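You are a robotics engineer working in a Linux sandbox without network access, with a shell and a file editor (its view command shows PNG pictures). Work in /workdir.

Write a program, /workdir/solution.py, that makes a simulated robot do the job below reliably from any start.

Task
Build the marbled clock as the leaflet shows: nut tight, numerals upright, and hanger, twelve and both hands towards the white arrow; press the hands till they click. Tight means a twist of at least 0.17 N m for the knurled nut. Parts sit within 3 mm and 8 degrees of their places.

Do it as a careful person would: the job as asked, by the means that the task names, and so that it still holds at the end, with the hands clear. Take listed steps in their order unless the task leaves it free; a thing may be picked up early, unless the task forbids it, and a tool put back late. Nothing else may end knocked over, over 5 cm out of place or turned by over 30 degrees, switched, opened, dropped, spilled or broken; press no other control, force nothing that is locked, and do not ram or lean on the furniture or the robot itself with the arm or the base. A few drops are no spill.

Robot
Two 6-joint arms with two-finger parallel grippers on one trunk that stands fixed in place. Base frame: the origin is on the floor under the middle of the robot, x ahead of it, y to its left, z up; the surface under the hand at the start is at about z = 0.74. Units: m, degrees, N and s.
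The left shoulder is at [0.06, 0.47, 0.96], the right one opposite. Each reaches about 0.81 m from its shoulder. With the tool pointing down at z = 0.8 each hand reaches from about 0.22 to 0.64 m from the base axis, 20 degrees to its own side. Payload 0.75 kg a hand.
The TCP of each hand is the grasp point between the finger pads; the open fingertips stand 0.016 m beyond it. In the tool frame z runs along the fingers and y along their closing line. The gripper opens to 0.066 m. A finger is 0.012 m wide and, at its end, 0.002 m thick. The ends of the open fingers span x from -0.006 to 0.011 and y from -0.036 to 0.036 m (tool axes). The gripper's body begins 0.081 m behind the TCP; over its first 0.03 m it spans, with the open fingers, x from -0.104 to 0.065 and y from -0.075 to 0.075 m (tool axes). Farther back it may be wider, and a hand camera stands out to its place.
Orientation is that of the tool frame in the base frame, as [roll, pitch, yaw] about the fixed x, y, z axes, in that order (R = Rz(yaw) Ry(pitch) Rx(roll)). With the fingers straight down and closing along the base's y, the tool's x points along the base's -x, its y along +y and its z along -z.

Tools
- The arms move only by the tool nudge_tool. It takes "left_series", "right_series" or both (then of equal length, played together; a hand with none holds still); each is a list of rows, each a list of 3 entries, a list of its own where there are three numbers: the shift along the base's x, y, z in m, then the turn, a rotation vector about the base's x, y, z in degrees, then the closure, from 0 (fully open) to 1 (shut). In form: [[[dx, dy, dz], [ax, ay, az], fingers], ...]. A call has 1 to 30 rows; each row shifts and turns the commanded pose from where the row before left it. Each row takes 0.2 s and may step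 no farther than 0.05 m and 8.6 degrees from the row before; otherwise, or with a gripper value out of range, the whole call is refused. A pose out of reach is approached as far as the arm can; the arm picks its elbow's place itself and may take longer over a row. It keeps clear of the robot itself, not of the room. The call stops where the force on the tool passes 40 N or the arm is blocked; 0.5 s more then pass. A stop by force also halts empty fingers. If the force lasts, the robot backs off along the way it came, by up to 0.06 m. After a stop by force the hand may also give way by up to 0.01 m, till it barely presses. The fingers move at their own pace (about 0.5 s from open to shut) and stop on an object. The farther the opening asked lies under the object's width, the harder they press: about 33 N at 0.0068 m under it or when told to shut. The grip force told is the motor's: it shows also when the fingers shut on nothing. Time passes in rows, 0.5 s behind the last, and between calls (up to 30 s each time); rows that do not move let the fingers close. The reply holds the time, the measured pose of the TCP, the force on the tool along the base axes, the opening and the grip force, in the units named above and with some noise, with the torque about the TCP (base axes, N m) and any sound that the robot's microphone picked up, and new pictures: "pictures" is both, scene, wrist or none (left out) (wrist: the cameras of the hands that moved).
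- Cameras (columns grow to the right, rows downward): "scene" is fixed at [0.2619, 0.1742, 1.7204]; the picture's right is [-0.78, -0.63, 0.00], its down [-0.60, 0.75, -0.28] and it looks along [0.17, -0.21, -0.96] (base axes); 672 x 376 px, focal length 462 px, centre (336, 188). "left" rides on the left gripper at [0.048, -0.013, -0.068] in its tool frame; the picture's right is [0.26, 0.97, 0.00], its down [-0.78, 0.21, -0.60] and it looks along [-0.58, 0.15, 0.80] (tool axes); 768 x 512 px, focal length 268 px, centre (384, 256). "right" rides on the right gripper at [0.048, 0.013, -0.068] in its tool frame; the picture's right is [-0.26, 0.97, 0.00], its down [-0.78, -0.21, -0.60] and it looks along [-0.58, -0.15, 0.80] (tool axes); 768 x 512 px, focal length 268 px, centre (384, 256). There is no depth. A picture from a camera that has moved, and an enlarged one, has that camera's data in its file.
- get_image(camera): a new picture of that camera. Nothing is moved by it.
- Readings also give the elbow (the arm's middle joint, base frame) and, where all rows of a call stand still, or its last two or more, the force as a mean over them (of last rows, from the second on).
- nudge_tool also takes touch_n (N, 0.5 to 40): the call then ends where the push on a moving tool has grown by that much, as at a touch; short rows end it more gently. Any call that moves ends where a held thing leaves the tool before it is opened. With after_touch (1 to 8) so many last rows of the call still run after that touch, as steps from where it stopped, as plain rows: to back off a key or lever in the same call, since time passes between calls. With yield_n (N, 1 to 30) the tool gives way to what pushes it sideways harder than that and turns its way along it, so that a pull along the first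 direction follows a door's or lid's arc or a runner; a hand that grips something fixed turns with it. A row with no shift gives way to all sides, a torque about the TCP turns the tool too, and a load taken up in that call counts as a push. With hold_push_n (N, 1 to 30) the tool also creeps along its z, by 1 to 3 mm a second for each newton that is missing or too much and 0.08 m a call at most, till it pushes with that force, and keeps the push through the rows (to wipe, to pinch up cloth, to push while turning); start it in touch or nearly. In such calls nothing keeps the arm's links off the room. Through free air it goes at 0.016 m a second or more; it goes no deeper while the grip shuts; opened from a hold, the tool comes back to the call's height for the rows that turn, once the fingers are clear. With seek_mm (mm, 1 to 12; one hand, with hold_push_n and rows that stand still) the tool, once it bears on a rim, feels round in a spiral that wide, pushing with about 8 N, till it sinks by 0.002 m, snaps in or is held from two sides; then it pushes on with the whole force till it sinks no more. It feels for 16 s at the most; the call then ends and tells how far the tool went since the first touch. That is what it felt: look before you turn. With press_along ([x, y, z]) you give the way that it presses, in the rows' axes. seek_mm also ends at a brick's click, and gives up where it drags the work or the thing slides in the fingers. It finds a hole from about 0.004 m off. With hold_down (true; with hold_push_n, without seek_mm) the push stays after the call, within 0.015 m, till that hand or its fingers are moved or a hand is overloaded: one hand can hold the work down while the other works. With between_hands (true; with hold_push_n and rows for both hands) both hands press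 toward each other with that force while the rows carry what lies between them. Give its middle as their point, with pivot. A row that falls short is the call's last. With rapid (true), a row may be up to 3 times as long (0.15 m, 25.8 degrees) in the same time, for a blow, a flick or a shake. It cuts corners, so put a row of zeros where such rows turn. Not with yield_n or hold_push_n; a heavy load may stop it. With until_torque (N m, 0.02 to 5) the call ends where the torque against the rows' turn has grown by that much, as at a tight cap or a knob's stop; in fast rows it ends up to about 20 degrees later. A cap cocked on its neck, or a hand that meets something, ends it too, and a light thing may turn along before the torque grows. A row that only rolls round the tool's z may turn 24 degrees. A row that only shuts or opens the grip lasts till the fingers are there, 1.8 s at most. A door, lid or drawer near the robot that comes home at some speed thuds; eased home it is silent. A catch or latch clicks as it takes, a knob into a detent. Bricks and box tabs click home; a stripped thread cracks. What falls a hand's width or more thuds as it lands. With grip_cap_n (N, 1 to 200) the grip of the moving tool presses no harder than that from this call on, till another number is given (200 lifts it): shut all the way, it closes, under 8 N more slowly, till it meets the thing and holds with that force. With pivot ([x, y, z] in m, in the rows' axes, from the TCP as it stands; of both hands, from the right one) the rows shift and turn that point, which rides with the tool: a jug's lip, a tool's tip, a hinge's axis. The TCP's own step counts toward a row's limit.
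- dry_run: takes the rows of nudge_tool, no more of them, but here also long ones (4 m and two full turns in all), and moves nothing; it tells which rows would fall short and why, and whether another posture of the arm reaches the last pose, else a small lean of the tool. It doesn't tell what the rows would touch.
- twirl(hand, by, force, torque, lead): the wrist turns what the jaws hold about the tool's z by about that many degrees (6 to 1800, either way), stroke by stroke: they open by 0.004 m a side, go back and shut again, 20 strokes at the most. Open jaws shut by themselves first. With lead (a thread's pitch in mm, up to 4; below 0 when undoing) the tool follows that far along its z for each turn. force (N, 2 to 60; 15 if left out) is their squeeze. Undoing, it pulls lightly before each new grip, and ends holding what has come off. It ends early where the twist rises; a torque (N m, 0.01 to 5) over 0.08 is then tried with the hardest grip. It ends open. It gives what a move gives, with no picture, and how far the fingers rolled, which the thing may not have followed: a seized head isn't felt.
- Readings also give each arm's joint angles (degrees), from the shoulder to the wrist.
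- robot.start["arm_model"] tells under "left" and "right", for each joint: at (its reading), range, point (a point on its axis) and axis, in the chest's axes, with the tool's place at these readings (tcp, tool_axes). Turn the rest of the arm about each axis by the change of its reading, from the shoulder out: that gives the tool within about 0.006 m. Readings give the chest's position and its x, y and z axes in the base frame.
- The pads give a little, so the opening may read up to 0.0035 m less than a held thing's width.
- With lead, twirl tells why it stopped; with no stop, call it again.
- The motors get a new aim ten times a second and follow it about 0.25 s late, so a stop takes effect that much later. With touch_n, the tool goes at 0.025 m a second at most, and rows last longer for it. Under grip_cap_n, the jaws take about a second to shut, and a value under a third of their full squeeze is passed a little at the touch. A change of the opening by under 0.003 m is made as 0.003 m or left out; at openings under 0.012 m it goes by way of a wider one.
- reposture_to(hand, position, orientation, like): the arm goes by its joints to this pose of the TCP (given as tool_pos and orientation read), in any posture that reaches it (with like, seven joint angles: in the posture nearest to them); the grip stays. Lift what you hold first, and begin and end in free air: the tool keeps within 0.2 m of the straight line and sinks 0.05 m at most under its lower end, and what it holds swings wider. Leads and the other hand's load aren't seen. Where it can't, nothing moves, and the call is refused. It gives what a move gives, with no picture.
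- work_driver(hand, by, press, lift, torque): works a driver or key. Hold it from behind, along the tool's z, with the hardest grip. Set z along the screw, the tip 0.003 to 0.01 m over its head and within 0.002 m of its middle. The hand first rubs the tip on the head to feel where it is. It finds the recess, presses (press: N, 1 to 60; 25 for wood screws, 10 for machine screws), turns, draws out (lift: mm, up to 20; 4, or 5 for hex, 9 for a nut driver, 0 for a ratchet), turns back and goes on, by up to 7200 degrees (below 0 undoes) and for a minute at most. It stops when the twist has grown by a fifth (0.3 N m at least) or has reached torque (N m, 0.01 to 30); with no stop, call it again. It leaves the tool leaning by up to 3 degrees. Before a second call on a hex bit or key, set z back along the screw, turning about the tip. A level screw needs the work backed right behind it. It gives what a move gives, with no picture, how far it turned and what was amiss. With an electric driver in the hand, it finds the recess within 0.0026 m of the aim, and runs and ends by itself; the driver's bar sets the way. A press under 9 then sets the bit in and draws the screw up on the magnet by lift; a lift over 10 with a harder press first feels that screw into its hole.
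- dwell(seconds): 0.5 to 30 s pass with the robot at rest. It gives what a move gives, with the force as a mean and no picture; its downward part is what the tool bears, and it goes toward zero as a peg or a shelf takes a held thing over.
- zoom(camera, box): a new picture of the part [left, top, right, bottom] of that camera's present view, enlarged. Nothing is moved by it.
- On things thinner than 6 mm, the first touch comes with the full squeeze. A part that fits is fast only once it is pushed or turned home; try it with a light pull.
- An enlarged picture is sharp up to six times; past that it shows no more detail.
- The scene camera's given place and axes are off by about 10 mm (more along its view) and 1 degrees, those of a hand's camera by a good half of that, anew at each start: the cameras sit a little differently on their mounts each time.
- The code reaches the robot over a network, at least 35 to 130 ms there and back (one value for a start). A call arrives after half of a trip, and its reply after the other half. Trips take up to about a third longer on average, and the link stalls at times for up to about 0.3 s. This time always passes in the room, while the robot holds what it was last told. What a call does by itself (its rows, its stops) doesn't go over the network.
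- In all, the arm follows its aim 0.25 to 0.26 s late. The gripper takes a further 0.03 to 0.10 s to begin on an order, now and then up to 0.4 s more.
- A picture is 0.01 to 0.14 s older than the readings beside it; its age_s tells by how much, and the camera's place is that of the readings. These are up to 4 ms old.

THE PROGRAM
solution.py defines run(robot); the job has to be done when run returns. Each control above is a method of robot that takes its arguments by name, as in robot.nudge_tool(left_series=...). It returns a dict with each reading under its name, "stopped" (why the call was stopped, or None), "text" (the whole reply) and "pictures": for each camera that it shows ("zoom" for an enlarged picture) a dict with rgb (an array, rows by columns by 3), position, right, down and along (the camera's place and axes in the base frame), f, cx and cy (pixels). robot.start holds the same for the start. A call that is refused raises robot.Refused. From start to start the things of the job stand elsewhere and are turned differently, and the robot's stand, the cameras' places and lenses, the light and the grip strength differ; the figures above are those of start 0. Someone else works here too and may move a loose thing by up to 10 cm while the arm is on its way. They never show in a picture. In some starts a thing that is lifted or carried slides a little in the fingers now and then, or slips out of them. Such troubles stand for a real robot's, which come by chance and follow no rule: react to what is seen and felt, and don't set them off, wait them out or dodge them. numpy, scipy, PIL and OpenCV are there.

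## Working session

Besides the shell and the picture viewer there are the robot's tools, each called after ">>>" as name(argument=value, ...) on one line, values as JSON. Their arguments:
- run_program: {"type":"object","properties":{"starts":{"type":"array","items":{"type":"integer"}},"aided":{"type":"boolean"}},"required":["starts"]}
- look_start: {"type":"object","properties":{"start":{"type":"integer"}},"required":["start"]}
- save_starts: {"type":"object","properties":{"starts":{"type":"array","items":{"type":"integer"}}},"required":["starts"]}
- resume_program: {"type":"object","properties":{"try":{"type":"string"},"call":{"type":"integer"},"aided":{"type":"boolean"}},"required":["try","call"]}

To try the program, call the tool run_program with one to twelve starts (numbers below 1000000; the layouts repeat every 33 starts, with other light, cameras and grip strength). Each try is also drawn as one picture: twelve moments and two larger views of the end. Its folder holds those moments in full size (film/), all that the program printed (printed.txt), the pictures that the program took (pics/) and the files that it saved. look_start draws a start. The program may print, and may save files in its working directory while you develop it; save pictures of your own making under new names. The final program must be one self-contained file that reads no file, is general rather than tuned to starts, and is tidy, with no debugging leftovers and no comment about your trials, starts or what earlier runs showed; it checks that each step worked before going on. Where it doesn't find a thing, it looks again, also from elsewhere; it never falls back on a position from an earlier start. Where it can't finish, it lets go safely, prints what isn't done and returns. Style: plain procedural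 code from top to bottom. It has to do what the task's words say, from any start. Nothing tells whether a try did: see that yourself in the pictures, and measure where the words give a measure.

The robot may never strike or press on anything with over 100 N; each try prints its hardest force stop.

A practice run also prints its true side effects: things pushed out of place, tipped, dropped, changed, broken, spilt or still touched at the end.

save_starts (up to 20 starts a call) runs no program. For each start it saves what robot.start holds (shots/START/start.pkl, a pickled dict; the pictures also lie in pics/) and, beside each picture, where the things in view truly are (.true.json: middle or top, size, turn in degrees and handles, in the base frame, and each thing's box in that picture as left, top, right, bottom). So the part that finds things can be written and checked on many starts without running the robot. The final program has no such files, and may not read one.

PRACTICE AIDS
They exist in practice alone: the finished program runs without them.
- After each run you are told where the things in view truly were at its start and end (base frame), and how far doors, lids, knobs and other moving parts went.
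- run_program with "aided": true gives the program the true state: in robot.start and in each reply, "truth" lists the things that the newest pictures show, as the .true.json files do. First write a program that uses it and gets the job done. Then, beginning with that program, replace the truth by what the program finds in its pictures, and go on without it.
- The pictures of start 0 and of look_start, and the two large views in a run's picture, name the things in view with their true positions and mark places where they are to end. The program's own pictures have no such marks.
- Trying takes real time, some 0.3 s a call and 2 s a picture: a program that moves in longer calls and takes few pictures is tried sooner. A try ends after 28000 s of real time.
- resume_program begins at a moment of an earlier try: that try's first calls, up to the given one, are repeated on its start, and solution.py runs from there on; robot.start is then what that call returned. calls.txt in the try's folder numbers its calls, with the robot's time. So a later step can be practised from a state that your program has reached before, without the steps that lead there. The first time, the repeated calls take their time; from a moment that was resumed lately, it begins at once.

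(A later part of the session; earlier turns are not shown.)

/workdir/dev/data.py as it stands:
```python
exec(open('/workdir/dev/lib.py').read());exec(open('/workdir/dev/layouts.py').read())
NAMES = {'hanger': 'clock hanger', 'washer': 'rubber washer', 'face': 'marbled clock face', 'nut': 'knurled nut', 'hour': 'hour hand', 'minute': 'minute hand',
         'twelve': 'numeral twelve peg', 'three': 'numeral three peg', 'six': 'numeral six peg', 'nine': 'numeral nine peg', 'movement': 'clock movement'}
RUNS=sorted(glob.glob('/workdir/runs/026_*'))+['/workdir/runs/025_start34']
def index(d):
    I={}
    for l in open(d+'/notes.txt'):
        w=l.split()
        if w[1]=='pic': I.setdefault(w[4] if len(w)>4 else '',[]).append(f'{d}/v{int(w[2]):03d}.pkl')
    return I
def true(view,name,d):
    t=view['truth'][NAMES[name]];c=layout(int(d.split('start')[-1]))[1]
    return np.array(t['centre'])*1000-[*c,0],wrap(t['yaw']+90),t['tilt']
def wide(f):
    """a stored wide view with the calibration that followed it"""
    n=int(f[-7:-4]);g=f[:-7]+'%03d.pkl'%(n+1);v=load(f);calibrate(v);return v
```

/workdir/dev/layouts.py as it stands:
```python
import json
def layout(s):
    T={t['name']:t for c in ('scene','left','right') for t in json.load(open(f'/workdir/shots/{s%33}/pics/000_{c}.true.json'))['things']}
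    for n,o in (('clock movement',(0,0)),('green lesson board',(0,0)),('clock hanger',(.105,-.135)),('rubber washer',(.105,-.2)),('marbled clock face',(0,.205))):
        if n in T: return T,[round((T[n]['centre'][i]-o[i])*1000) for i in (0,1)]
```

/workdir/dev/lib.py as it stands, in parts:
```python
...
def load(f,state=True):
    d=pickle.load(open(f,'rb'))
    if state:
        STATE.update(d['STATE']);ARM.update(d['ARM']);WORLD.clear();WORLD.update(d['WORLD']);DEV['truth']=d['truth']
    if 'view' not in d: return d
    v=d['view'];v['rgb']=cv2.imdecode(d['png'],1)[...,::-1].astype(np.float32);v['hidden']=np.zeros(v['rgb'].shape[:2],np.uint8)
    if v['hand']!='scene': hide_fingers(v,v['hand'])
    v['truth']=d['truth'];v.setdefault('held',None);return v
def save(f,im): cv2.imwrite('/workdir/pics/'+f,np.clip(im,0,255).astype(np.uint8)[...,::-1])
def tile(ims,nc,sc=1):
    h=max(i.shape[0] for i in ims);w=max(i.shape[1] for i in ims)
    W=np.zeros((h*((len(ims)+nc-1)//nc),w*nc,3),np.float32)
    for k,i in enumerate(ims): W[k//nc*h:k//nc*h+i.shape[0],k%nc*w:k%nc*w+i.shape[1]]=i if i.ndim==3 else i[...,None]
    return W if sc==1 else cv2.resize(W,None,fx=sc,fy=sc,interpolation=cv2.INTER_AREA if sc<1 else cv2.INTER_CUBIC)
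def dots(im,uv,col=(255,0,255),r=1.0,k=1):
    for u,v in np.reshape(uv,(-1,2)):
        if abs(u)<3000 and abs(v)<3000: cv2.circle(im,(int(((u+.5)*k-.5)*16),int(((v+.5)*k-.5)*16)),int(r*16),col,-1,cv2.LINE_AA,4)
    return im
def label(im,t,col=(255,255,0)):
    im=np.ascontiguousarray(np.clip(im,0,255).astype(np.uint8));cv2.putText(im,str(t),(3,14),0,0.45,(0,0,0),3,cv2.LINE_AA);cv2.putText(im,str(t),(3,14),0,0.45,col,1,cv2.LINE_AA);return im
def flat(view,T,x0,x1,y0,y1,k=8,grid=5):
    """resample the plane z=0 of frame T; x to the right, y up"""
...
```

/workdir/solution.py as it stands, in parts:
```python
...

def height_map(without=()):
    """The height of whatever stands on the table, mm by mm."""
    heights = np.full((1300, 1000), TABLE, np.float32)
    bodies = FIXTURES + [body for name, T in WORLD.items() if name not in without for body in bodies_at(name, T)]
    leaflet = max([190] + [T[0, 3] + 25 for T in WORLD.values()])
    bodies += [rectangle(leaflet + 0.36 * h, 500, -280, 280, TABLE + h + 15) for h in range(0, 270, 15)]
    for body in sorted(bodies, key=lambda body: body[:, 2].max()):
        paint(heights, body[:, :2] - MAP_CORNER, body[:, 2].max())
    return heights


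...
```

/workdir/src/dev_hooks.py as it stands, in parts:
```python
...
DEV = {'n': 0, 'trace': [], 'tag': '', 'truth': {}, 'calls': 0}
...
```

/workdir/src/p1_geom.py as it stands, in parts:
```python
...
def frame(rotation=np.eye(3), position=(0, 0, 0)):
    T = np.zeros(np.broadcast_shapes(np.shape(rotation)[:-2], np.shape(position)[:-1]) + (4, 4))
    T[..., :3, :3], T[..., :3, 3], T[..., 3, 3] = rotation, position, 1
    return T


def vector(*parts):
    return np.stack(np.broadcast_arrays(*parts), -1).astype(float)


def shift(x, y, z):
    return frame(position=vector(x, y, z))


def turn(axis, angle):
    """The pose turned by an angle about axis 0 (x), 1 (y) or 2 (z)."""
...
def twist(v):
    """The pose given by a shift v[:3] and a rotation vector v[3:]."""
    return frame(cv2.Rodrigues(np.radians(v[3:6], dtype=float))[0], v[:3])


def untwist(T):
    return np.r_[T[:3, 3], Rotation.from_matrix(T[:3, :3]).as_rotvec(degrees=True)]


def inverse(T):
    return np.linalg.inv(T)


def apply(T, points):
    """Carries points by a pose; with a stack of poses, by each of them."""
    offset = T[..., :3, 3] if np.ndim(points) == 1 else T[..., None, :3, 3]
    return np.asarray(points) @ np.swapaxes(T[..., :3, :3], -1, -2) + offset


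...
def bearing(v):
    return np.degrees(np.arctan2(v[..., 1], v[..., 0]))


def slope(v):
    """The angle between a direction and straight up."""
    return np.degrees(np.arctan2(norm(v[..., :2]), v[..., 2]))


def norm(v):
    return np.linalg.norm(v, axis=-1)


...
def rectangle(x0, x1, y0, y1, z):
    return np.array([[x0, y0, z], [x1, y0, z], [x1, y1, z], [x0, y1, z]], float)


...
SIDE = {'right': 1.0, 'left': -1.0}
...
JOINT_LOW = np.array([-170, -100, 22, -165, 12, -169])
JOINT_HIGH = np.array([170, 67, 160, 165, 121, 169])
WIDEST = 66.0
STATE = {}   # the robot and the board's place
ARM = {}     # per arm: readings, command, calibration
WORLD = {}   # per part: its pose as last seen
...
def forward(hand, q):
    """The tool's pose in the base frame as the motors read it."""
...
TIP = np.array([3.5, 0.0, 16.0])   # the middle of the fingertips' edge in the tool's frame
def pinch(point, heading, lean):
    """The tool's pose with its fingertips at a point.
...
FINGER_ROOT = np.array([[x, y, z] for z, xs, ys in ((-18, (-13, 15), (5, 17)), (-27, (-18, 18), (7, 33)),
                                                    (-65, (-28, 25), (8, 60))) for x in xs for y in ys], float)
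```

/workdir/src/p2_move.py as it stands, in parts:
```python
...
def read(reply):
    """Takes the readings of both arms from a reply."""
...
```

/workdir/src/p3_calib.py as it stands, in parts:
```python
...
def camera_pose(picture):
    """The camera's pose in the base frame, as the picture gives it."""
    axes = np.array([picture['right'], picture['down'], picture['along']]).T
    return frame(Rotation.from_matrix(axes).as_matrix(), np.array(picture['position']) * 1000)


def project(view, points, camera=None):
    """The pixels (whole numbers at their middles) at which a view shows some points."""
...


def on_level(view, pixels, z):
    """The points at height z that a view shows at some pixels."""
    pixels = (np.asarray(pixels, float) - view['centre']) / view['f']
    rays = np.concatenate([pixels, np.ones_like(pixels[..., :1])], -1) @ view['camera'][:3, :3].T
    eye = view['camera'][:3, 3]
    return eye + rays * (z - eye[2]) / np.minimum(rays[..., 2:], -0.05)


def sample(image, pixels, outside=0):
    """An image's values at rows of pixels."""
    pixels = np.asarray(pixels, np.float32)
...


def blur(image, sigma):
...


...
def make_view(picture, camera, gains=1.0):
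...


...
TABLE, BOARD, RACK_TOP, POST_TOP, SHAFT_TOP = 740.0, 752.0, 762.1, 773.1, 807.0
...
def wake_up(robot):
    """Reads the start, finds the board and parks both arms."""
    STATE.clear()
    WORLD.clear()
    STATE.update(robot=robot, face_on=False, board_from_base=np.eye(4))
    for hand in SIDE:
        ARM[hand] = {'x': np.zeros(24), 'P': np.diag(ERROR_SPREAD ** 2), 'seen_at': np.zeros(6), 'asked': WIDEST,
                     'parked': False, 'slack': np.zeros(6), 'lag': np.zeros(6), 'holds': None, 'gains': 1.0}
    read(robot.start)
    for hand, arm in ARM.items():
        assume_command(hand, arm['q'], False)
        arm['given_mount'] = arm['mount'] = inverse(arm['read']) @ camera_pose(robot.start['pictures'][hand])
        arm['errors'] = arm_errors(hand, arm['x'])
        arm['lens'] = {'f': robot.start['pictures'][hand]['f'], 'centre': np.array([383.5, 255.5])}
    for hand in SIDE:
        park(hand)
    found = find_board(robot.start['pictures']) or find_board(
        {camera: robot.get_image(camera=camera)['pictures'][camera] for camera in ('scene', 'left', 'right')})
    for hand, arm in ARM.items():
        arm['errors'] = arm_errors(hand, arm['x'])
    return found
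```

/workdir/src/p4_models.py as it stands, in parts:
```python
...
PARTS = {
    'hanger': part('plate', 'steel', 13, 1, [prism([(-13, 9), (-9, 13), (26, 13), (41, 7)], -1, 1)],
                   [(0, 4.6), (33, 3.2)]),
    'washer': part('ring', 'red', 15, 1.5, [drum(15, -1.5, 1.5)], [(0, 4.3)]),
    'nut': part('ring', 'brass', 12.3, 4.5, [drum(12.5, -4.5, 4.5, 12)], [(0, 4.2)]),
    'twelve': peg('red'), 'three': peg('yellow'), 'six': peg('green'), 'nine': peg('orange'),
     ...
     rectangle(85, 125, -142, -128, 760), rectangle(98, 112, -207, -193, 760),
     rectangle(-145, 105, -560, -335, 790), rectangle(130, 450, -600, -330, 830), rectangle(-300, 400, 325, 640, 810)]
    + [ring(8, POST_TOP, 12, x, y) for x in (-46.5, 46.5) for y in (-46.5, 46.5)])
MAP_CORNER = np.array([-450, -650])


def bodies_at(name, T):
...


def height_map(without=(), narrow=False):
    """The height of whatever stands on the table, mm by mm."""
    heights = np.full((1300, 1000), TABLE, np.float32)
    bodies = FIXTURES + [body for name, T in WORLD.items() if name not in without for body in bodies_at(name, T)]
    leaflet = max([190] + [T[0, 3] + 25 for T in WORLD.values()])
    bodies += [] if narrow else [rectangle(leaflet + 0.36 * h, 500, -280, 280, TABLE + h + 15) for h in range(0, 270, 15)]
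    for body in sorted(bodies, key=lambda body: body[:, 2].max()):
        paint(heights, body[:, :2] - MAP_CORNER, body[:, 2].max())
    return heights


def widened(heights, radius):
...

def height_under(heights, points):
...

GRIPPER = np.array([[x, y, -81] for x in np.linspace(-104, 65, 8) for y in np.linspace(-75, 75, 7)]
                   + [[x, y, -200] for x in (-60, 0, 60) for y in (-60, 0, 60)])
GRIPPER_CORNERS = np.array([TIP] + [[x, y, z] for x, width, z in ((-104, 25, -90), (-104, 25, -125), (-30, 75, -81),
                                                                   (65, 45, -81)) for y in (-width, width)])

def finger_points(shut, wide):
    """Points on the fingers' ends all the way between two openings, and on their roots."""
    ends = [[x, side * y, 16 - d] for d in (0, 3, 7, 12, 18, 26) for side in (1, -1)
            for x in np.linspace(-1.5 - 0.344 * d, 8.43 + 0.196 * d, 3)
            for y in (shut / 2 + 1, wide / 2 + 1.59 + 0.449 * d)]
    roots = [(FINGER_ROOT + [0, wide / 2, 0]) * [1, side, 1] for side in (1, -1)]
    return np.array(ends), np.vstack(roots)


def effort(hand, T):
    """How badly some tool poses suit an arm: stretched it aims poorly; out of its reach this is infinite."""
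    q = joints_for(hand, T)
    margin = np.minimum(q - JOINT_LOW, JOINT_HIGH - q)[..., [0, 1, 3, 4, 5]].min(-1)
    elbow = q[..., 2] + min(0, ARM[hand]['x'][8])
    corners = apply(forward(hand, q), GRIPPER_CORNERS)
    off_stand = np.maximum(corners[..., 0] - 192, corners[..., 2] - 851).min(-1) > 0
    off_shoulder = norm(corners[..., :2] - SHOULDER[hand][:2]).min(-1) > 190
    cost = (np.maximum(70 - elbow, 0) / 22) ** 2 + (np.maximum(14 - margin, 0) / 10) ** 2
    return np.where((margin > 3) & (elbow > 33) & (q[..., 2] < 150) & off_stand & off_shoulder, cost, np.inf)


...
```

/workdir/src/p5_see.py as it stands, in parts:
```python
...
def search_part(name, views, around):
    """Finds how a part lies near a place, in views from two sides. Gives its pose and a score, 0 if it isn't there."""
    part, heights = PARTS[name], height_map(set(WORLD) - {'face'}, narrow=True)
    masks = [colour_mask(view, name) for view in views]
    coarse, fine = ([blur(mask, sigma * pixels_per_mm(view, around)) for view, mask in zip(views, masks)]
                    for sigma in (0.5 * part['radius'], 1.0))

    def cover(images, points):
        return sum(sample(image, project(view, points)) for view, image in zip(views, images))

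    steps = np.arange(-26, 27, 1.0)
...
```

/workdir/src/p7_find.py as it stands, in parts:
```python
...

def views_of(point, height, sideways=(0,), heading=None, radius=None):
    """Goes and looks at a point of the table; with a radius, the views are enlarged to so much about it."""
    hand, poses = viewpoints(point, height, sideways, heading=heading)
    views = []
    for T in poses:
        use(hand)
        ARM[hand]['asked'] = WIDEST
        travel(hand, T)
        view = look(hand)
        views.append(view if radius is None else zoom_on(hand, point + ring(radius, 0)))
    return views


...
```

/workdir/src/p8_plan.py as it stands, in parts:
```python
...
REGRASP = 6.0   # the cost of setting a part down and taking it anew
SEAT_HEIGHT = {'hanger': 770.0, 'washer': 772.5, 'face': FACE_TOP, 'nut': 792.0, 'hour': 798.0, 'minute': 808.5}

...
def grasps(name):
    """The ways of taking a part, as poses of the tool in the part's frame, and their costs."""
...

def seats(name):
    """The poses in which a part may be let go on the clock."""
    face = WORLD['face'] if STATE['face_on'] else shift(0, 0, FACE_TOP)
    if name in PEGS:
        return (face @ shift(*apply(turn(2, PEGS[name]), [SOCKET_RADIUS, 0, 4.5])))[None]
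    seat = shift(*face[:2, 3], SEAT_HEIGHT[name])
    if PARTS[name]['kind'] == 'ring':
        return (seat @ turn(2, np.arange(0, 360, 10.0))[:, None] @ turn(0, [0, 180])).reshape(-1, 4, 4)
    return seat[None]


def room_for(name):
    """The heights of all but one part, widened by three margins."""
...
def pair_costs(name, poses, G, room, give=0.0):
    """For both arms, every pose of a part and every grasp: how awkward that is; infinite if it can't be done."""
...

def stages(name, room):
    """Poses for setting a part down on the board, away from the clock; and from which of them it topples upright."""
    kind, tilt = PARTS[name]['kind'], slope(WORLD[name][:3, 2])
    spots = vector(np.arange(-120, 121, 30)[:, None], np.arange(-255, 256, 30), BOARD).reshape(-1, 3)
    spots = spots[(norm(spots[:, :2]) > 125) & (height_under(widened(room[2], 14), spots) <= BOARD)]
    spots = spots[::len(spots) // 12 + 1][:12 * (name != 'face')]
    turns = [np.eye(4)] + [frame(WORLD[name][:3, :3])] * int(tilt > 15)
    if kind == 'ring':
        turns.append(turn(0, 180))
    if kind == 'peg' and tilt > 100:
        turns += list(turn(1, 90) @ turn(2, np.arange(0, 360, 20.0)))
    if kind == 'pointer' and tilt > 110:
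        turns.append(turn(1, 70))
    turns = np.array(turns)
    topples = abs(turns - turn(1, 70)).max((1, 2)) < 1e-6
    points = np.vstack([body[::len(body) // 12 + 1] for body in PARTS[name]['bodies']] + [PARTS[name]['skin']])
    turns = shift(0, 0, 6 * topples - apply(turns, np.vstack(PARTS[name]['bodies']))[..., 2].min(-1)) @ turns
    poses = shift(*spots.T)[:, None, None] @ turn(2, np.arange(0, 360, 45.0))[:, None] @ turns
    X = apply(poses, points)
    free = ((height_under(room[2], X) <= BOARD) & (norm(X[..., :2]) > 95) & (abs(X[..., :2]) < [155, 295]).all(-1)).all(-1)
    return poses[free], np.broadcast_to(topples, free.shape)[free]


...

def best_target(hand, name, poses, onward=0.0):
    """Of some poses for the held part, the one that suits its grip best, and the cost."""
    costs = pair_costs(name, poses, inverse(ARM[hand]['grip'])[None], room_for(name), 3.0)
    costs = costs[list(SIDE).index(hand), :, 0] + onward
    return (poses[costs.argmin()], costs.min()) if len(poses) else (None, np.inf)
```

View /workdir/pics/a.png

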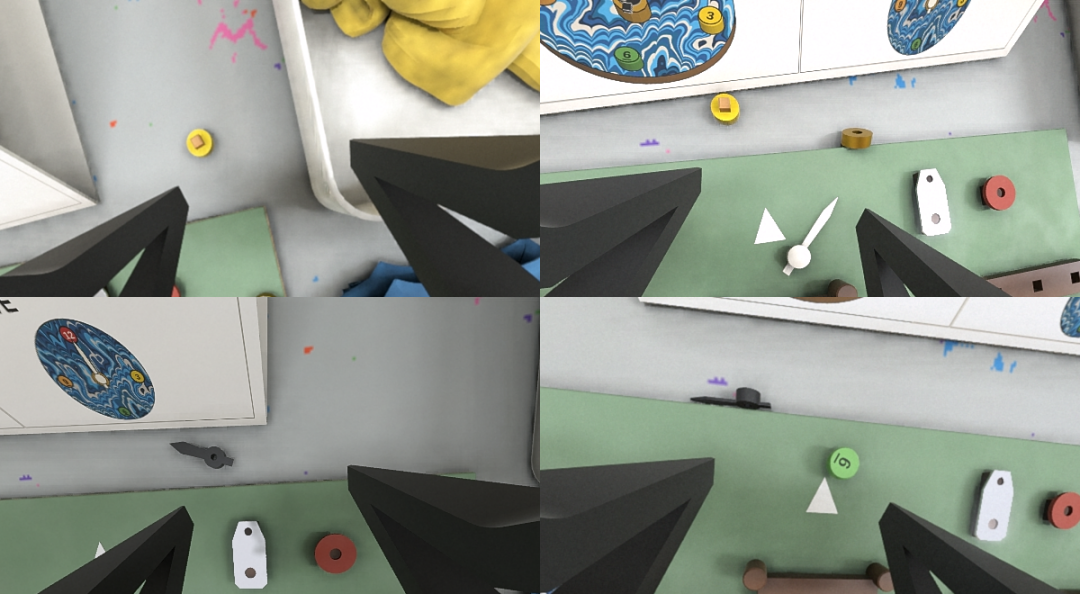

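```bash
cd /workdir && python3 - <<'E'
exec(open('/workdir/dev/data.py').read())
d=pickle.load(open('shots/0/start.pkl','rb'));print(d['arm_model']['left']['range'])
for d in RUNS:
    f=sorted(glob.glob(d+'/v*.pkl'))[-1];t=pickle.load(open(f,'rb'))['truth'];s=int(d.split('start')[-1]);c=layout(s)[1]
    o=[]
    for k,v in t.items():
        if k not in NAMES.values() and 'board' not in k:
            p=np.array(v['centre'])*1000-[*c,0];z=np.array(v['size'])*1000
            if abs(p[1])-max(z[:2])/2<400 and p[0]<450: o.append('%s(%d,%d,%d)%s y%d'%(k.split()[-1],*p,z.astype(int).tolist() if s in(35,53) or 'leaf' not in k and s==38 else '',v['yaw']))
    print(s,s%33,*o)
E
```

```text
[[-175.0, 175.0], [-104.0, 70.0], [0.0, 0.0], [2.0, 178.0], [-175.0, 175.0], [-105.0, 126.0], [-175.0, 175.0]]Traceback (most recent call last):
  File "<stdin>", line 8, in <module>
KeyError: 'size'
```

```bash
cd /workdir && python3 - <<'E'
exec(open('/workdir/dev/data.py').read())
for d in RUNS:
    f=sorted(glob.glob(d+'/v*.pkl'))[-1];t=pickle.load(open(f,'rb'))['truth'];s=int(d.split('start')[-1]);c=layout(s)[1]
    o=[]
    for k,v in t.items():
        if k not in NAMES.values() and 'board' not in k and 'size' in v:
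            p=np.array(v['centre'])*1000-[*c,0];z=np.array(v['size'])*1000
            if abs(p[1])-max(z[:2])/2<380 and p[0]<450 and 'pin' not in k: o.append('%s(%d,%d,%d)%s y%d'%(k.split()[-1],*p,z.astype(int).tolist() if s in(53,38) else '',v['yaw']))
    print(s,s%33,*o)
E
```

```text
35 2 shirt(-10,-431,750) y-91 leaflet(302,58,873) y-95 basket(290,-455,782) y180
38 5 shirt(-10,-431,750)[189, 229, 21] y-91 leaflet(294,58,873)[420, 193, 265] y-90 basket(290,-455,782)[300, 230, 85] y180
39 6 shirt(-10,-431,750) y-91 leaflet(323,-80,873) y-88
40 7 shirt(-10,-430,750) y-91 leaflet(292,106,873) y-89 basket(290,-455,782) y-180
42 9 shirt(-10,-431,750) y-91 leaflet(315,-34,873) y-85
44 11 shirt(-10,-431,750) y-91 leaflet(306,-19,873) y-97
46 13 shirt(-20,-435,771) y-89 basket(290,-455,782) y180
49 16 shirt(-10,-431,750) y-91 leaflet(296,-38,873) y-88 basket(290,-455,782) y180
53 20 shirt(-10,-431,750)[189, 229, 21] y-91 leaflet(313,53,873)[420, 193, 265] y-93
55 22 shirt(-10,-430,750) y-91 leaflet(322,92,873) y-91 basket(290,-455,782) y-180
60 27 shirt(-20,-434,771) y-89 leaflet(281,12,873) y-92 basket(290,-455,782) y-180
64 31 shirt(-10,-431,750) y-91 leaflet(306,-41,873) y-88
34 1 shirt(-10,-431,750) y-91 leaflet(310,34,873) y-95 basket(290,-455,782) y180
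```

```bash
cd /workdir && python3 - <<'E'
exec(open('/workdir/dev/lib.py').read())
ims=[]
for s in (0,3,7,12,20,24):
    d=pickle.load(open(f'shots/{s}/start.pkl','rb'));p=d['pictures']['scene'];v=make_view(p,camera_pose(p))
    for h in ('left','right'):
        T=frame(Rotation.from_euler('xyz',d[h+'_orientation'],degrees=True).as_matrix(),np.array(d[h+'_tool_pos'])*1000)
        c=project(v,apply(T,np.array([-15,0,-81.])))
        if 60<c[0]<610 and 50<c[1]<330:
            im=flat(dict(v,rgb=(v['rgb']/255)**.55*255),T@shift(0,0,-95),-130,100,-110,110,1.6,20) if False else None
            xs=np.arange(-135,105,.7);ys=np.arange(-115,115,.7)
            im=np.ascontiguousarray(sample((v['rgb']/255)**.55*255,project(v,apply(T,vector(xs[None],ys[:,None],-95)))).astype(np.uint8))
            dots(im,np.c_[(GRIPPER_CORNERS[1:,0]+135)/.7,(GRIPPER_CORNERS[1:,1]+115)/.7],r=2.5)
            ims.append(label(im,'%d %s eye %s'%(s,h,apply(inverse(T),v['camera'][:3,3]).round())))
save('a.png',tile(ims[:8],4))
E
```

```text
(no output)
```

View /workdir/pics/a.png

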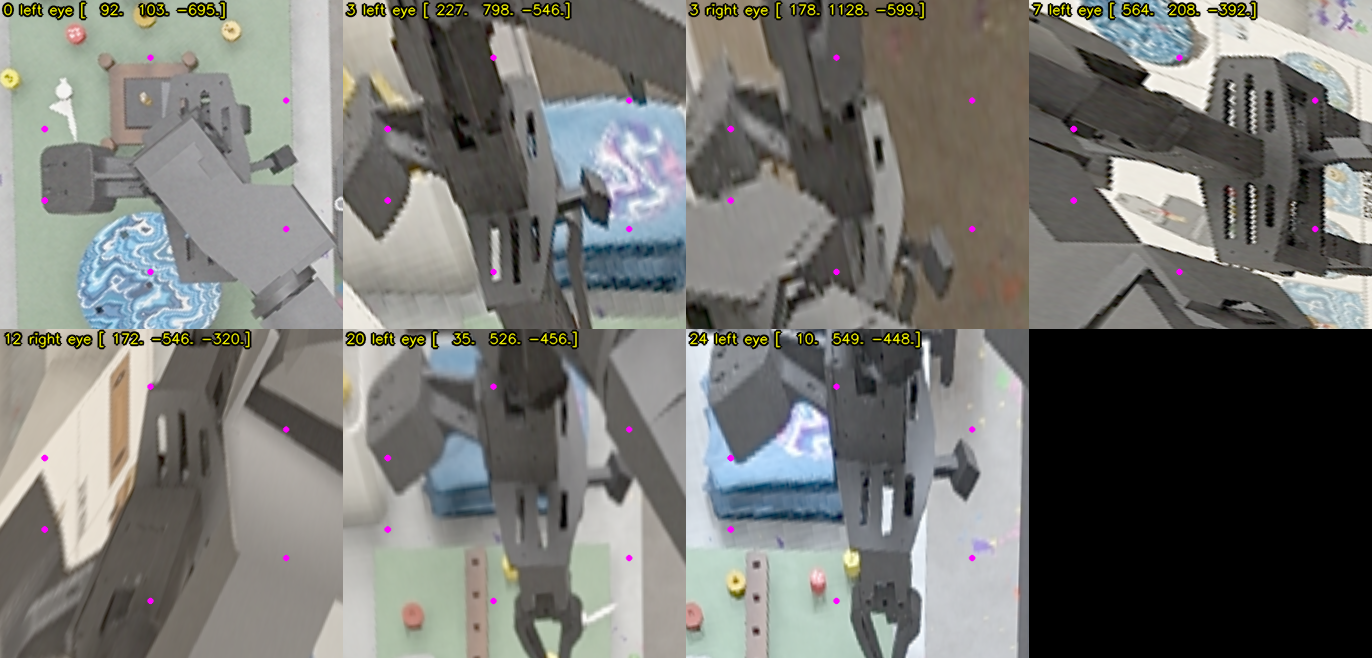

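```bash
cd /workdir && python3 - <<'E'
s=open('src/p1_geom.py').read()
s=s.replace("JOINT_HIGH = np.array([170, 67, 160, 165, 121, 169])","JOINT_HIGH = np.array([170, 70, 160, 165, 121, 169])")
open('src/p1_geom.py','w').write(s)
s=open('src/p4_models.py').read()
a=s.index("GRIPPER = np.array");b=s.index("def finger_points")
s=s[:a]+'''# Points on the gripper's body: its rail, the block on its back, the camera and the wrist.
GRIPPER = np.array([[x, y, z] for xs, ys, z in (
    ((-28, 4, 36), range(-75, 76, 25), -81), ((-28, 36), (-75, 75), -120), ((-80, -55), (-25, 0, 25), -81),
    ((-104,), (-25, 0, 25), -90), ((-104,), (-25, 25), -125), ((48,), (-22, 22), -62), ((68,), (-22, 22), -75),
    ((-45, 45), (-45, 45), -200)) for x in xs for y in ys] + [TIP], float)


'''+s[b:]
s=s.replace("roots = [(FINGER_ROOT + [0, wide / 2, 0]) * [1, side, 1] for side in (1, -1)]","roots = [(np.minimum(FINGER_ROOT, 42) + [0, wide / 2, 0]) * [1, side, 1] for side in (1, -1)]")
s=s.replace("[..., [0, 1, 3, 4, 5]].min(-1)","[..., [0, 3, 4, 5]].min(-1)")
s=s.replace("apply(forward(hand, q), GRIPPER_CORNERS)","apply(forward(hand, q), GRIPPER)")
s=s.replace('''    return np.where((margin > 3) & (elbow > 33) & (q[..., 2] < 150) & off_stand & off_shoulder, cost, np.inf)''',
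'''    cost += np.maximum(q[..., 1] - 65, 0) ** 2 / 3
    within = (margin > 3) & (elbow > 30) & (q[..., 2] < 150) & (q[..., 1] > -95) & (q[..., 1] < 69)
    return np.where(within & off_stand & off_shoulder, cost, np.inf)''')
s=s.replace(" + [TIP], float)",", float)").replace("apply(forward(hand, q), GRIPPER)","apply(forward(hand, q), np.vstack([GRIPPER, TIP]))")
s=s.replace('''    leaflet = max([190] + [T[0, 3] + 25 for T in WORLD.values()])
    bodies += [] if narrow else [rectangle(leaflet + 0.36 * h, 500, -280, 280, TABLE + h + 15) for h in range(0, 270, 15)]
''','''    foot, half = STATE['leaflet']
    bodies += [apply(foot, rectangle(LEAFLET_LEAN * h, 250, -half, half, h + 5)) for h in range(0, 265, 5)]
''').replace("def height_map(without=(), narrow=False):","def height_map(without=()):")
s=s.replace("MAP_CORNER = np.array([-450, -650])","MAP_CORNER = np.array([-450, -650])\nLEAFLET_LEAN = 0.36")
s=s.replace("rectangle(130, 450, -600, -330, 830)","rectangle(138, 450, -600, -338, 826)")
open('src/p4_models.py','w').write(s)
s=open('src/p5_see.py').read()
s=s.replace("height_map(set(WORLD) - {'face'}, narrow=True)","height_map(set(WORLD) - {'face'})")
open('src/p5_see.py','w').write(s)
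s=open('src/p3_calib.py').read()
s=s.replace("STATE.update(robot=robot, face_on=False, board_from_base=np.eye(4))","STATE.update(robot=robot, face_on=False, board_from_base=np.eye(4), leaflet=(shift(185, 0, TABLE), 330),\n                 random=np.random.default_rng(0))")
open('src/p3_calib.py','w').write(s)
s=open('dev/lib.py').read()
s=s.replace("STATE.update(d['STATE']);","STATE.update(leaflet=(shift(185,0,TABLE),330),random=np.random.default_rng(0));STATE.update(d['STATE']);")
open('dev/lib.py','w').write(s)
s=open('src/p7_find.py').read()
s=s.replace('''def views_of(''','''def place_leaflet(views):
    """Finds the line on which the leaflet's slanting front stands, and then its ends."""
    edges = [np.minimum(norm(vector(*np.gradient(blur(view['rgb'].mean(-1), 1)))), 5).astype(np.float32) for view in views]

    def strength(feet, line):
        pixels = [project(view, apply(feet, line)) for view in views]
        seen = np.array([sample(view['hidden'], p, 1) == 0 for view, p in zip(views, pixels)])
        return (np.array([sample(image, p) for image, p in zip(edges, pixels)]) * seen).sum((0, -1)) / (
            seen.sum((0, -1)) + 20)

    feet = (shift(np.arange(175, 250, 1.0), 0, TABLE)[:, None] @ turn(2, np.arange(-10, 10.1, 0.5))).reshape(-1, 4, 4)
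    scores = strength(feet, vector(0, np.arange(-110, 111, 3), 0))
    feet = feet[scores.argmax()] @ shift(0, np.arange(-150, 151, 1.0), 0)
    sides = np.vstack([vector(LEAFLET_LEAN * np.arange(0, 90, 2), y, np.arange(0, 90, 2)) for y in (-210, 210)])
    ends = strength(feet, sides)
    note('leaflet', untwist(feet[ends.argmax()]), scores.max(), ends.max())  #DEV
    if scores.max() > 3:
        STATE['leaflet'] = (feet[ends.argmax()], 215) if ends.max() > 2.5 else (feet[150], 330)


def views_of(''')
open('src/p7_find.py','w').write(s)
E
cat > dev/t_leaf.py <<'E'
exec(open('/workdir/dev/data.py').read())
R=[];L={}
def note(*a): R.append(a)
for d in RUNS:
    I=index(d);s=int(d.split('start')[-1]);c=layout(s)[1];V=[wide(f) for f in I['survey']];t=load(sorted(glob.glob(d+'/v*.pkl'))[-1],False)['truth'].get('leaflet')
    t0=time.time();place_leaflet(V);r=R[-1];L[d]=STATE['leaflet']
    if t: T=shift(t['centre'][0]*1000-c[0],t['centre'][1]*1000-c[1],740)@turn(2,t['yaw']+90)@shift(-96.5,0,0)
    print(s,r[1][[0,1,5]],'err',untwist(inverse(T)@twist(r[1]))[[0,1,5]] if t else None,'%.1f %.1f'%r[2:4],'%.1fs'%(time.time()-t0))
pickle.dump(L,open('/tmp/leaf.pkl','wb'))
E
python3 dev/t_leaf.py
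```

```text
35 [ 186.01 -145.33   -5.5 ] err [  -1.33 -212.66   -0.5 ] 4.4 2.7 0.1s
38 [202.31 149.99  -0.5 ] err [ 4.81 91.99 -0.5 ] 4.4 3.1 0.1s
39 [223.88  31.98   2.  ] err [  1.35 115.37   0.  ] 4.4 2.5 0.1s
40 [200.09 104.     0.5 ] err [ 4.57 -0.4  -0.5 ] 4.4 2.7 0.1s
42 [ 229.73 -123.62    4.5 ] err [  3.74 -81.84  -0.5 ] 4.4 2.9 0.1s
44 [224.07  98.26  -7.  ] err [  0.89 106.4   -0.  ] 4.4 3.4 0.1s
46 [ 221. -130.    0.] err [  33.5 -810.     0. ] 4.4 3.0 0.1s
49 [ 201.8  -144.95    1.5 ] err [  -1.38 -103.6    -0.5 ] 4.4 3.2 0.1s
53 [221.85 149.79  -3.  ] err [ 0.41 91.89 -0.  ] 4.4 2.8 0.1s
55 [227.49  94.97  -1.5 ] err [ 1.95  1.32 -0.5 ] 4.3 2.4 0.1s
60 [193.19 118.89  -2.5 ] err [  5.01 103.76  -0.5 ] 4.4 3.5 0.1s
64 [ 212.54 -129.92    2.  ] err [ -0.01 -85.6    0.  ] 4.4 3.0 0.1sTraceback (most recent call last):
  File "/workdir/dev/t_leaf.py", line 5, in <module>
    I=index(d);s=int(d.split('start')[-1]);c=layout(s)[1];V=[wide(f) for f in I['survey']];t=load(sorted(glob.glob(d+'/v*.pkl'))[-1],False)['truth'].get('leaflet')
                                                                              ~^^^^^^^^^^
KeyError: 'survey'
```

```bash
cd /workdir && python3 - <<'E'
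s=open('src/p7_find.py').read()
a=s.index("def place_leaflet");b=s.index("def views_of(")
s=s[:a]+'''def place_leaflet(views):
    """Finds the line on which the leaflet's slanting front stands, and where along it the leaflet is."""
    edges = [np.minimum(norm(vector(*np.gradient(blur(view['rgb'].mean(-1), 1)))), 5) - 2.5 for view in views]

    def evidence(feet, ys):
        pixels = [project(view, apply(feet, vector(0, ys, 0))) for view in views]
        seen = [sample(view['hidden'], p, 1) == 0 for view, p in zip(views, pixels)]
        return sum(sample(np.float32(image), p) * s for image, p, s in zip(edges, pixels, seen)) / (sum(seen) + 0.1)

    feet = (shift(np.arange(175, 250, 1.0), 0, TABLE)[:, None] @ turn(2, np.arange(-10, 10.1, 0.5))).reshape(-1, 4, 4)
    scores = evidence(feet, np.arange(-110, 111, 3)).mean(1)
    foot = feet[scores.argmax()]
    along = evidence(foot @ shift(np.arange(-5, 4), 0, 0), np.arange(-370, 371)).max(0)
    middle = np.convolve(along, np.ones(421), 'valid').argmax() - 160
    note('leaflet', untwist(foot @ shift(-3, middle, 0)), scores.max(), 0)  #DEV
    if scores.max() > 1.2:
        STATE['leaflet'] = foot @ shift(-3, middle, 0), 218


'''+s[b:]
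open('src/p7_find.py','w').write(s)
E
sed -i 's/for d in RUNS:/for d in RUNS[:-1]:/' dev/t_leaf.py; python3 dev/t_leaf.py
```

```text
35 [206.33  61.03  -5.  ] err [ 0.93 -5.32  0.  ] 2.4 0.0 0.2s
38 [198.45  52.02  -0.5 ] err [ 0.95 -5.98 -0.5 ] 2.4 0.0 0.2s
39 [225.21 -92.05   2.  ] err [-1.65 -8.63  0.  ] 2.4 0.0 0.1s
40 [197.14  98.97   0.5 ] err [ 1.53 -5.37 -0.5 ] 2.4 0.0 0.2s
42 [221.17 -53.07   4.5 ] err [  1.36 -10.82  -0.5 ] 2.4 0.0 0.2s
44 [210.95 -16.51  -7.  ] err [ 1.86 -9.11 -0.  ] 2.4 0.0 0.1s
46 [218. -24.   0.] err [  30.5 -704.     0. ] 2.4 0.0 0.1s
49 [196.13 -43.06   1.5 ] err [-3.49 -1.58 -0.5 ] 2.4 0.0 0.1s
53 [218.62  50.09  -3.  ] err [ 2.4  -7.85 -0.  ] 2.4 0.0 0.1s
55 [227.48  85.04  -1.  ] err [ 2.12 -8.61  0.  ] 2.4 0.0 0.1s
60 [185.57  13.12  -2.5 ] err [ 1.09 -2.21 -0.5 ] 2.4 0.0 0.1s
64 [206.71 -49.07   2.  ] err [-3.01 -4.6   0.  ] 2.4 0.0 0.2s
```

```bash
cd /workdir && sed -i "s/foot @ shift(-3, middle, 0), 218/foot @ shift(-3, middle, 0), 222/" src/p7_find.py && python3 - <<'E'
s=open('src/p8_plan.py').read()
s=s.replace('''def seats(name):''','''def crooked_grasps(name):
    """Level pinches round a part as it happens to lie, good only for fetching it to where there is room."""
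    part, P = PARTS[name], WORLD[name]
    heading, lean, up = (a.ravel() for a in np.meshgrid(np.arange(0, 360, 5.0), np.arange(-55, 56, 5.0), np.arange(0, 8, 1.5)))
    x, y, z = apply(P, part['core'] / 2)
    rise, lowest = 5 * np.sin(np.radians(lean)), z - 3.3 + up
    G = inverse(P) @ shift(x, y, 0) @ turn(2, heading) @ pinch(vector(rise, 0, lowest + abs(rise)), 0, lean)
    along, across = abs(G[:, 0, 1]), np.sin(2 * np.radians(slope(G[:, :3, 1]))) ** 2
    flat = part['kind'] in ('plate', 'pointer')
    possible = (lowest < bodies_at(name, P)[0][:, 2].max() - min(3.5, 2 * part['half'])) & (flat * along < 0.55)
    return G[possible], (8 * across + 8 * flat * along ** 2 + up / 1.5)[possible]


def seats(name):''')
a=s.index("def stages(");b=s.index("def best_target")
s=s[:a]+'''def attitudes_on_the_way(name):
    """How a part may be set down: as it lies now, upright, on its side if it is a peg to be turned over,
    and on the point of its blade, from where it topples upright, if it is a hand to be turned over."""
    kind, tilt = PARTS[name]['kind'], slope(WORLD[name][:3, 2])
    turns = [frame(WORLD[name][:3, :3]) if tilt > 15 else np.eye(4)] + [np.eye(4)] * int(tilt > 15)
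    if kind == 'ring':
        turns.append(turn(0, 180))
    if kind == 'peg' and tilt > 100:
        turns += list(turn(1, 90) @ turn(2, np.arange(0, 360, 20.0)))
    if kind == 'pointer' and tilt > 110:
        turns.append(TOPPLING)
    return np.array(turns)


def stages(name, turns, room):
    """Poses for setting a part down on the board in some attitudes, clear of the clock and of all else."""
    spots = vector(np.arange(-120, 121, 30)[:, None], np.arange(-255, 256, 30), BOARD).reshape(-1, 3)
    spots = spots[(norm(spots[:, :2]) > 125) & (height_under(widened(room[2], 14), spots) <= BOARD)]
    spots = spots[::len(spots) // 12 + 1][:12 * (name != 'face')]
    corners = np.vstack(PARTS[name]['bodies'])
    turns = shift(0, 0, 6 * toppling(name, turns) - apply(turns, corners)[..., 2].min(-1)) @ turns
    poses = shift(*spots.T)[:, None, None] @ turn(2, np.arange(0, 360, 45.0))[:, None] @ turns
    X = apply(poses, np.vstack([corners[::3], PARTS[name]['skin']]))
    free = (height_under(room[2], X) <= BOARD) & (norm(X[..., :2]) > 95) & (abs(X[..., :2]) < [155, 295]).all(-1)
    return poses[free.all(-1)]


def toppling(name, poses):
    return (PARTS[name]['kind'] == 'pointer') & (norm(poses[..., 2, :3] - TOPPLING[2, :3]) < 1e-6)


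def first_grasp(name, G, rest, room, doubt):
    """The arm and the grasp for which taking a part and the rest of its way cost least; None if there is none."""
    total = pair_costs(name, WORLD[name][None], G, room)[:, 0] + rest + doubt * STATE['random'].random(rest.shape)
    total += [[0.7 * ARM[hand]['parked']] for hand in SIDE]
    k, j = np.unravel_index(total.argmin(), total.shape)
    note('plan', name, list(SIDE)[k], 'total', total[k, j], 'rest', rest[k, j], 'lean', 90 - slope((WORLD[name] @ G[j])[:3, 0]), 'G', untwist(G[j])[:3], G[j][:3, 1])  #DEV
    return (list(SIDE)[k], G[j]) if np.isfinite(total[k, j]) else (None, None)


def plan(name, aside, doubt):
    """Begins the cheapest way of a part to its seat, or else aside; the doubt varies the choice.

    Gives the arm, the grasp, whether that is a true one, the poses for setting the part down on the way,
    and what the rest of the way costs from each of them.
    """
    G, preference = grasps(name)
    room = room_for(name)
    turns = attitudes_on_the_way(name)
    S = stages(name, turns, room)
    direct = pair_costs(name, seats(name), G, room).min(1)
    table = pair_costs(name, S, G, room)
    rest = direct
    for _ in range(3):
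        onward = REGRASP + (table + (rest + preference)[:, None]).min((0, 2), initial=60)
        onward[toppling(name, S)] = onward.min(initial=60) + 4
        staged = (table + onward[:, None]).min(1, initial=np.inf)
        rest = np.minimum(direct, staged)
    hand, grasp = first_grasp(name, G, (staged if aside else rest) + preference, room, doubt)
    if hand is not None or name == 'face':
        return hand, grasp, True, S, onward
    same = norm(S[:, 2, :3] - turns[0, 2, :3]) < 1e-6
    G, preference = crooked_grasps(name)
    rest = (pair_costs(name, S[same][::3], G, room) + onward[same][::3, None]).min(1, initial=np.inf)
    return *first_grasp(name, G, rest + preference, room, doubt), False, S[same], onward[same]


'''+s[b:]
s=s.replace("SEAT_HEIGHT = {","TOPPLING = turn(1, 70)\nSEAT_HEIGHT = {")
open('src/p8_plan.py','w').write(s)
E
cat > dev/t_plan.py <<'E'
exec(open('/workdir/dev/data.py').read())
names=['hanger','washer','face','nut','twelve','three','six','nine','hour','minute']
F=pickle.load(open('/tmp/fits.pkl','rb'));L=pickle.load(open('/tmp/leaf.pkl','rb'));R=[]
def note(*a): R.append(a)
def go(n,aside=False):
    out=n[:3]+('(%d)'%slope(WORLD[n][:3,2]) if slope(WORLD[n][:3,2])>15 else '')+':'
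    for k in range(5):
        h,G,true,S,on=plan(n,aside,0);r=R[-1]
        if h is None: return out+'NONE'
        ARM[h]['grip']=inverse(G);seat,a=best_target(h,n,seats(n));st,b=best_target(h,n,S,on)
        out+='%s%.0f'%(h[0],r[4])
        if true and not aside and a<=b: return out if k or r[4]>4 else ''
        out+='>' if true else '~'
        if toppling(n,st): st=shift(*st[:2,3],752+PARTS[n]['half'])@turn(2,bearing(st[:3,0]));out+='T'
        WORLD[n]=st
        if aside: return ''  if r[4]<15 else out
    return out+'LOOP'
for d in RUNS[:-1]:
    I=index(d);load(I['zoom_minute'][1]);WORLD.clear();STATE['leaflet']=L[d]
    for n in names: WORLD[n]=F[d,n] if n!='face' else shift(0,205,790)@turn(2,25)
    line=[];t=time.time()
    for n in names:
        if n=='face': line+=[go(m,True) for m in names[3:] if norm(WORLD[m][:2,3])<110]
        line.append(go(n))
        WORLD[n]=seats(n)[0]
        if n=='nut': WORLD[n]=shift(0,0,786.5)
        if n=='face': STATE['face_on']=True
    print(d[-2:],*[l for l in line if l],'%.0fs'%(time.time()-t))
E
python3 dev/t_plan.py
```

```text
35 min(179):r29~r17>Tr3 17s
38 thr(179):r20>r5 nin(41):r12>l2 16s
39 han:r7>l0 six:l8 hou(89):l27~l12 15s
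40 min(89):r30~r12 14s
42 han:r5 nut(49):r18~l2 thr(179):l22>r6 18s
44 thr(90):r12>r6 11s
46 twe(179):r23>r6 16s
49 han:l7 nin(41):r12~l1 24s
53 six(90):r12>r5 hou(179):r40~r21>Tr2 14s
55 hou(90):l32~l12 14s
60 han:r11>l1 was:r7>l1 nin:r6>l1 16s
64 nut(90):r12~r5 six:r6 hou:l5 20s
```

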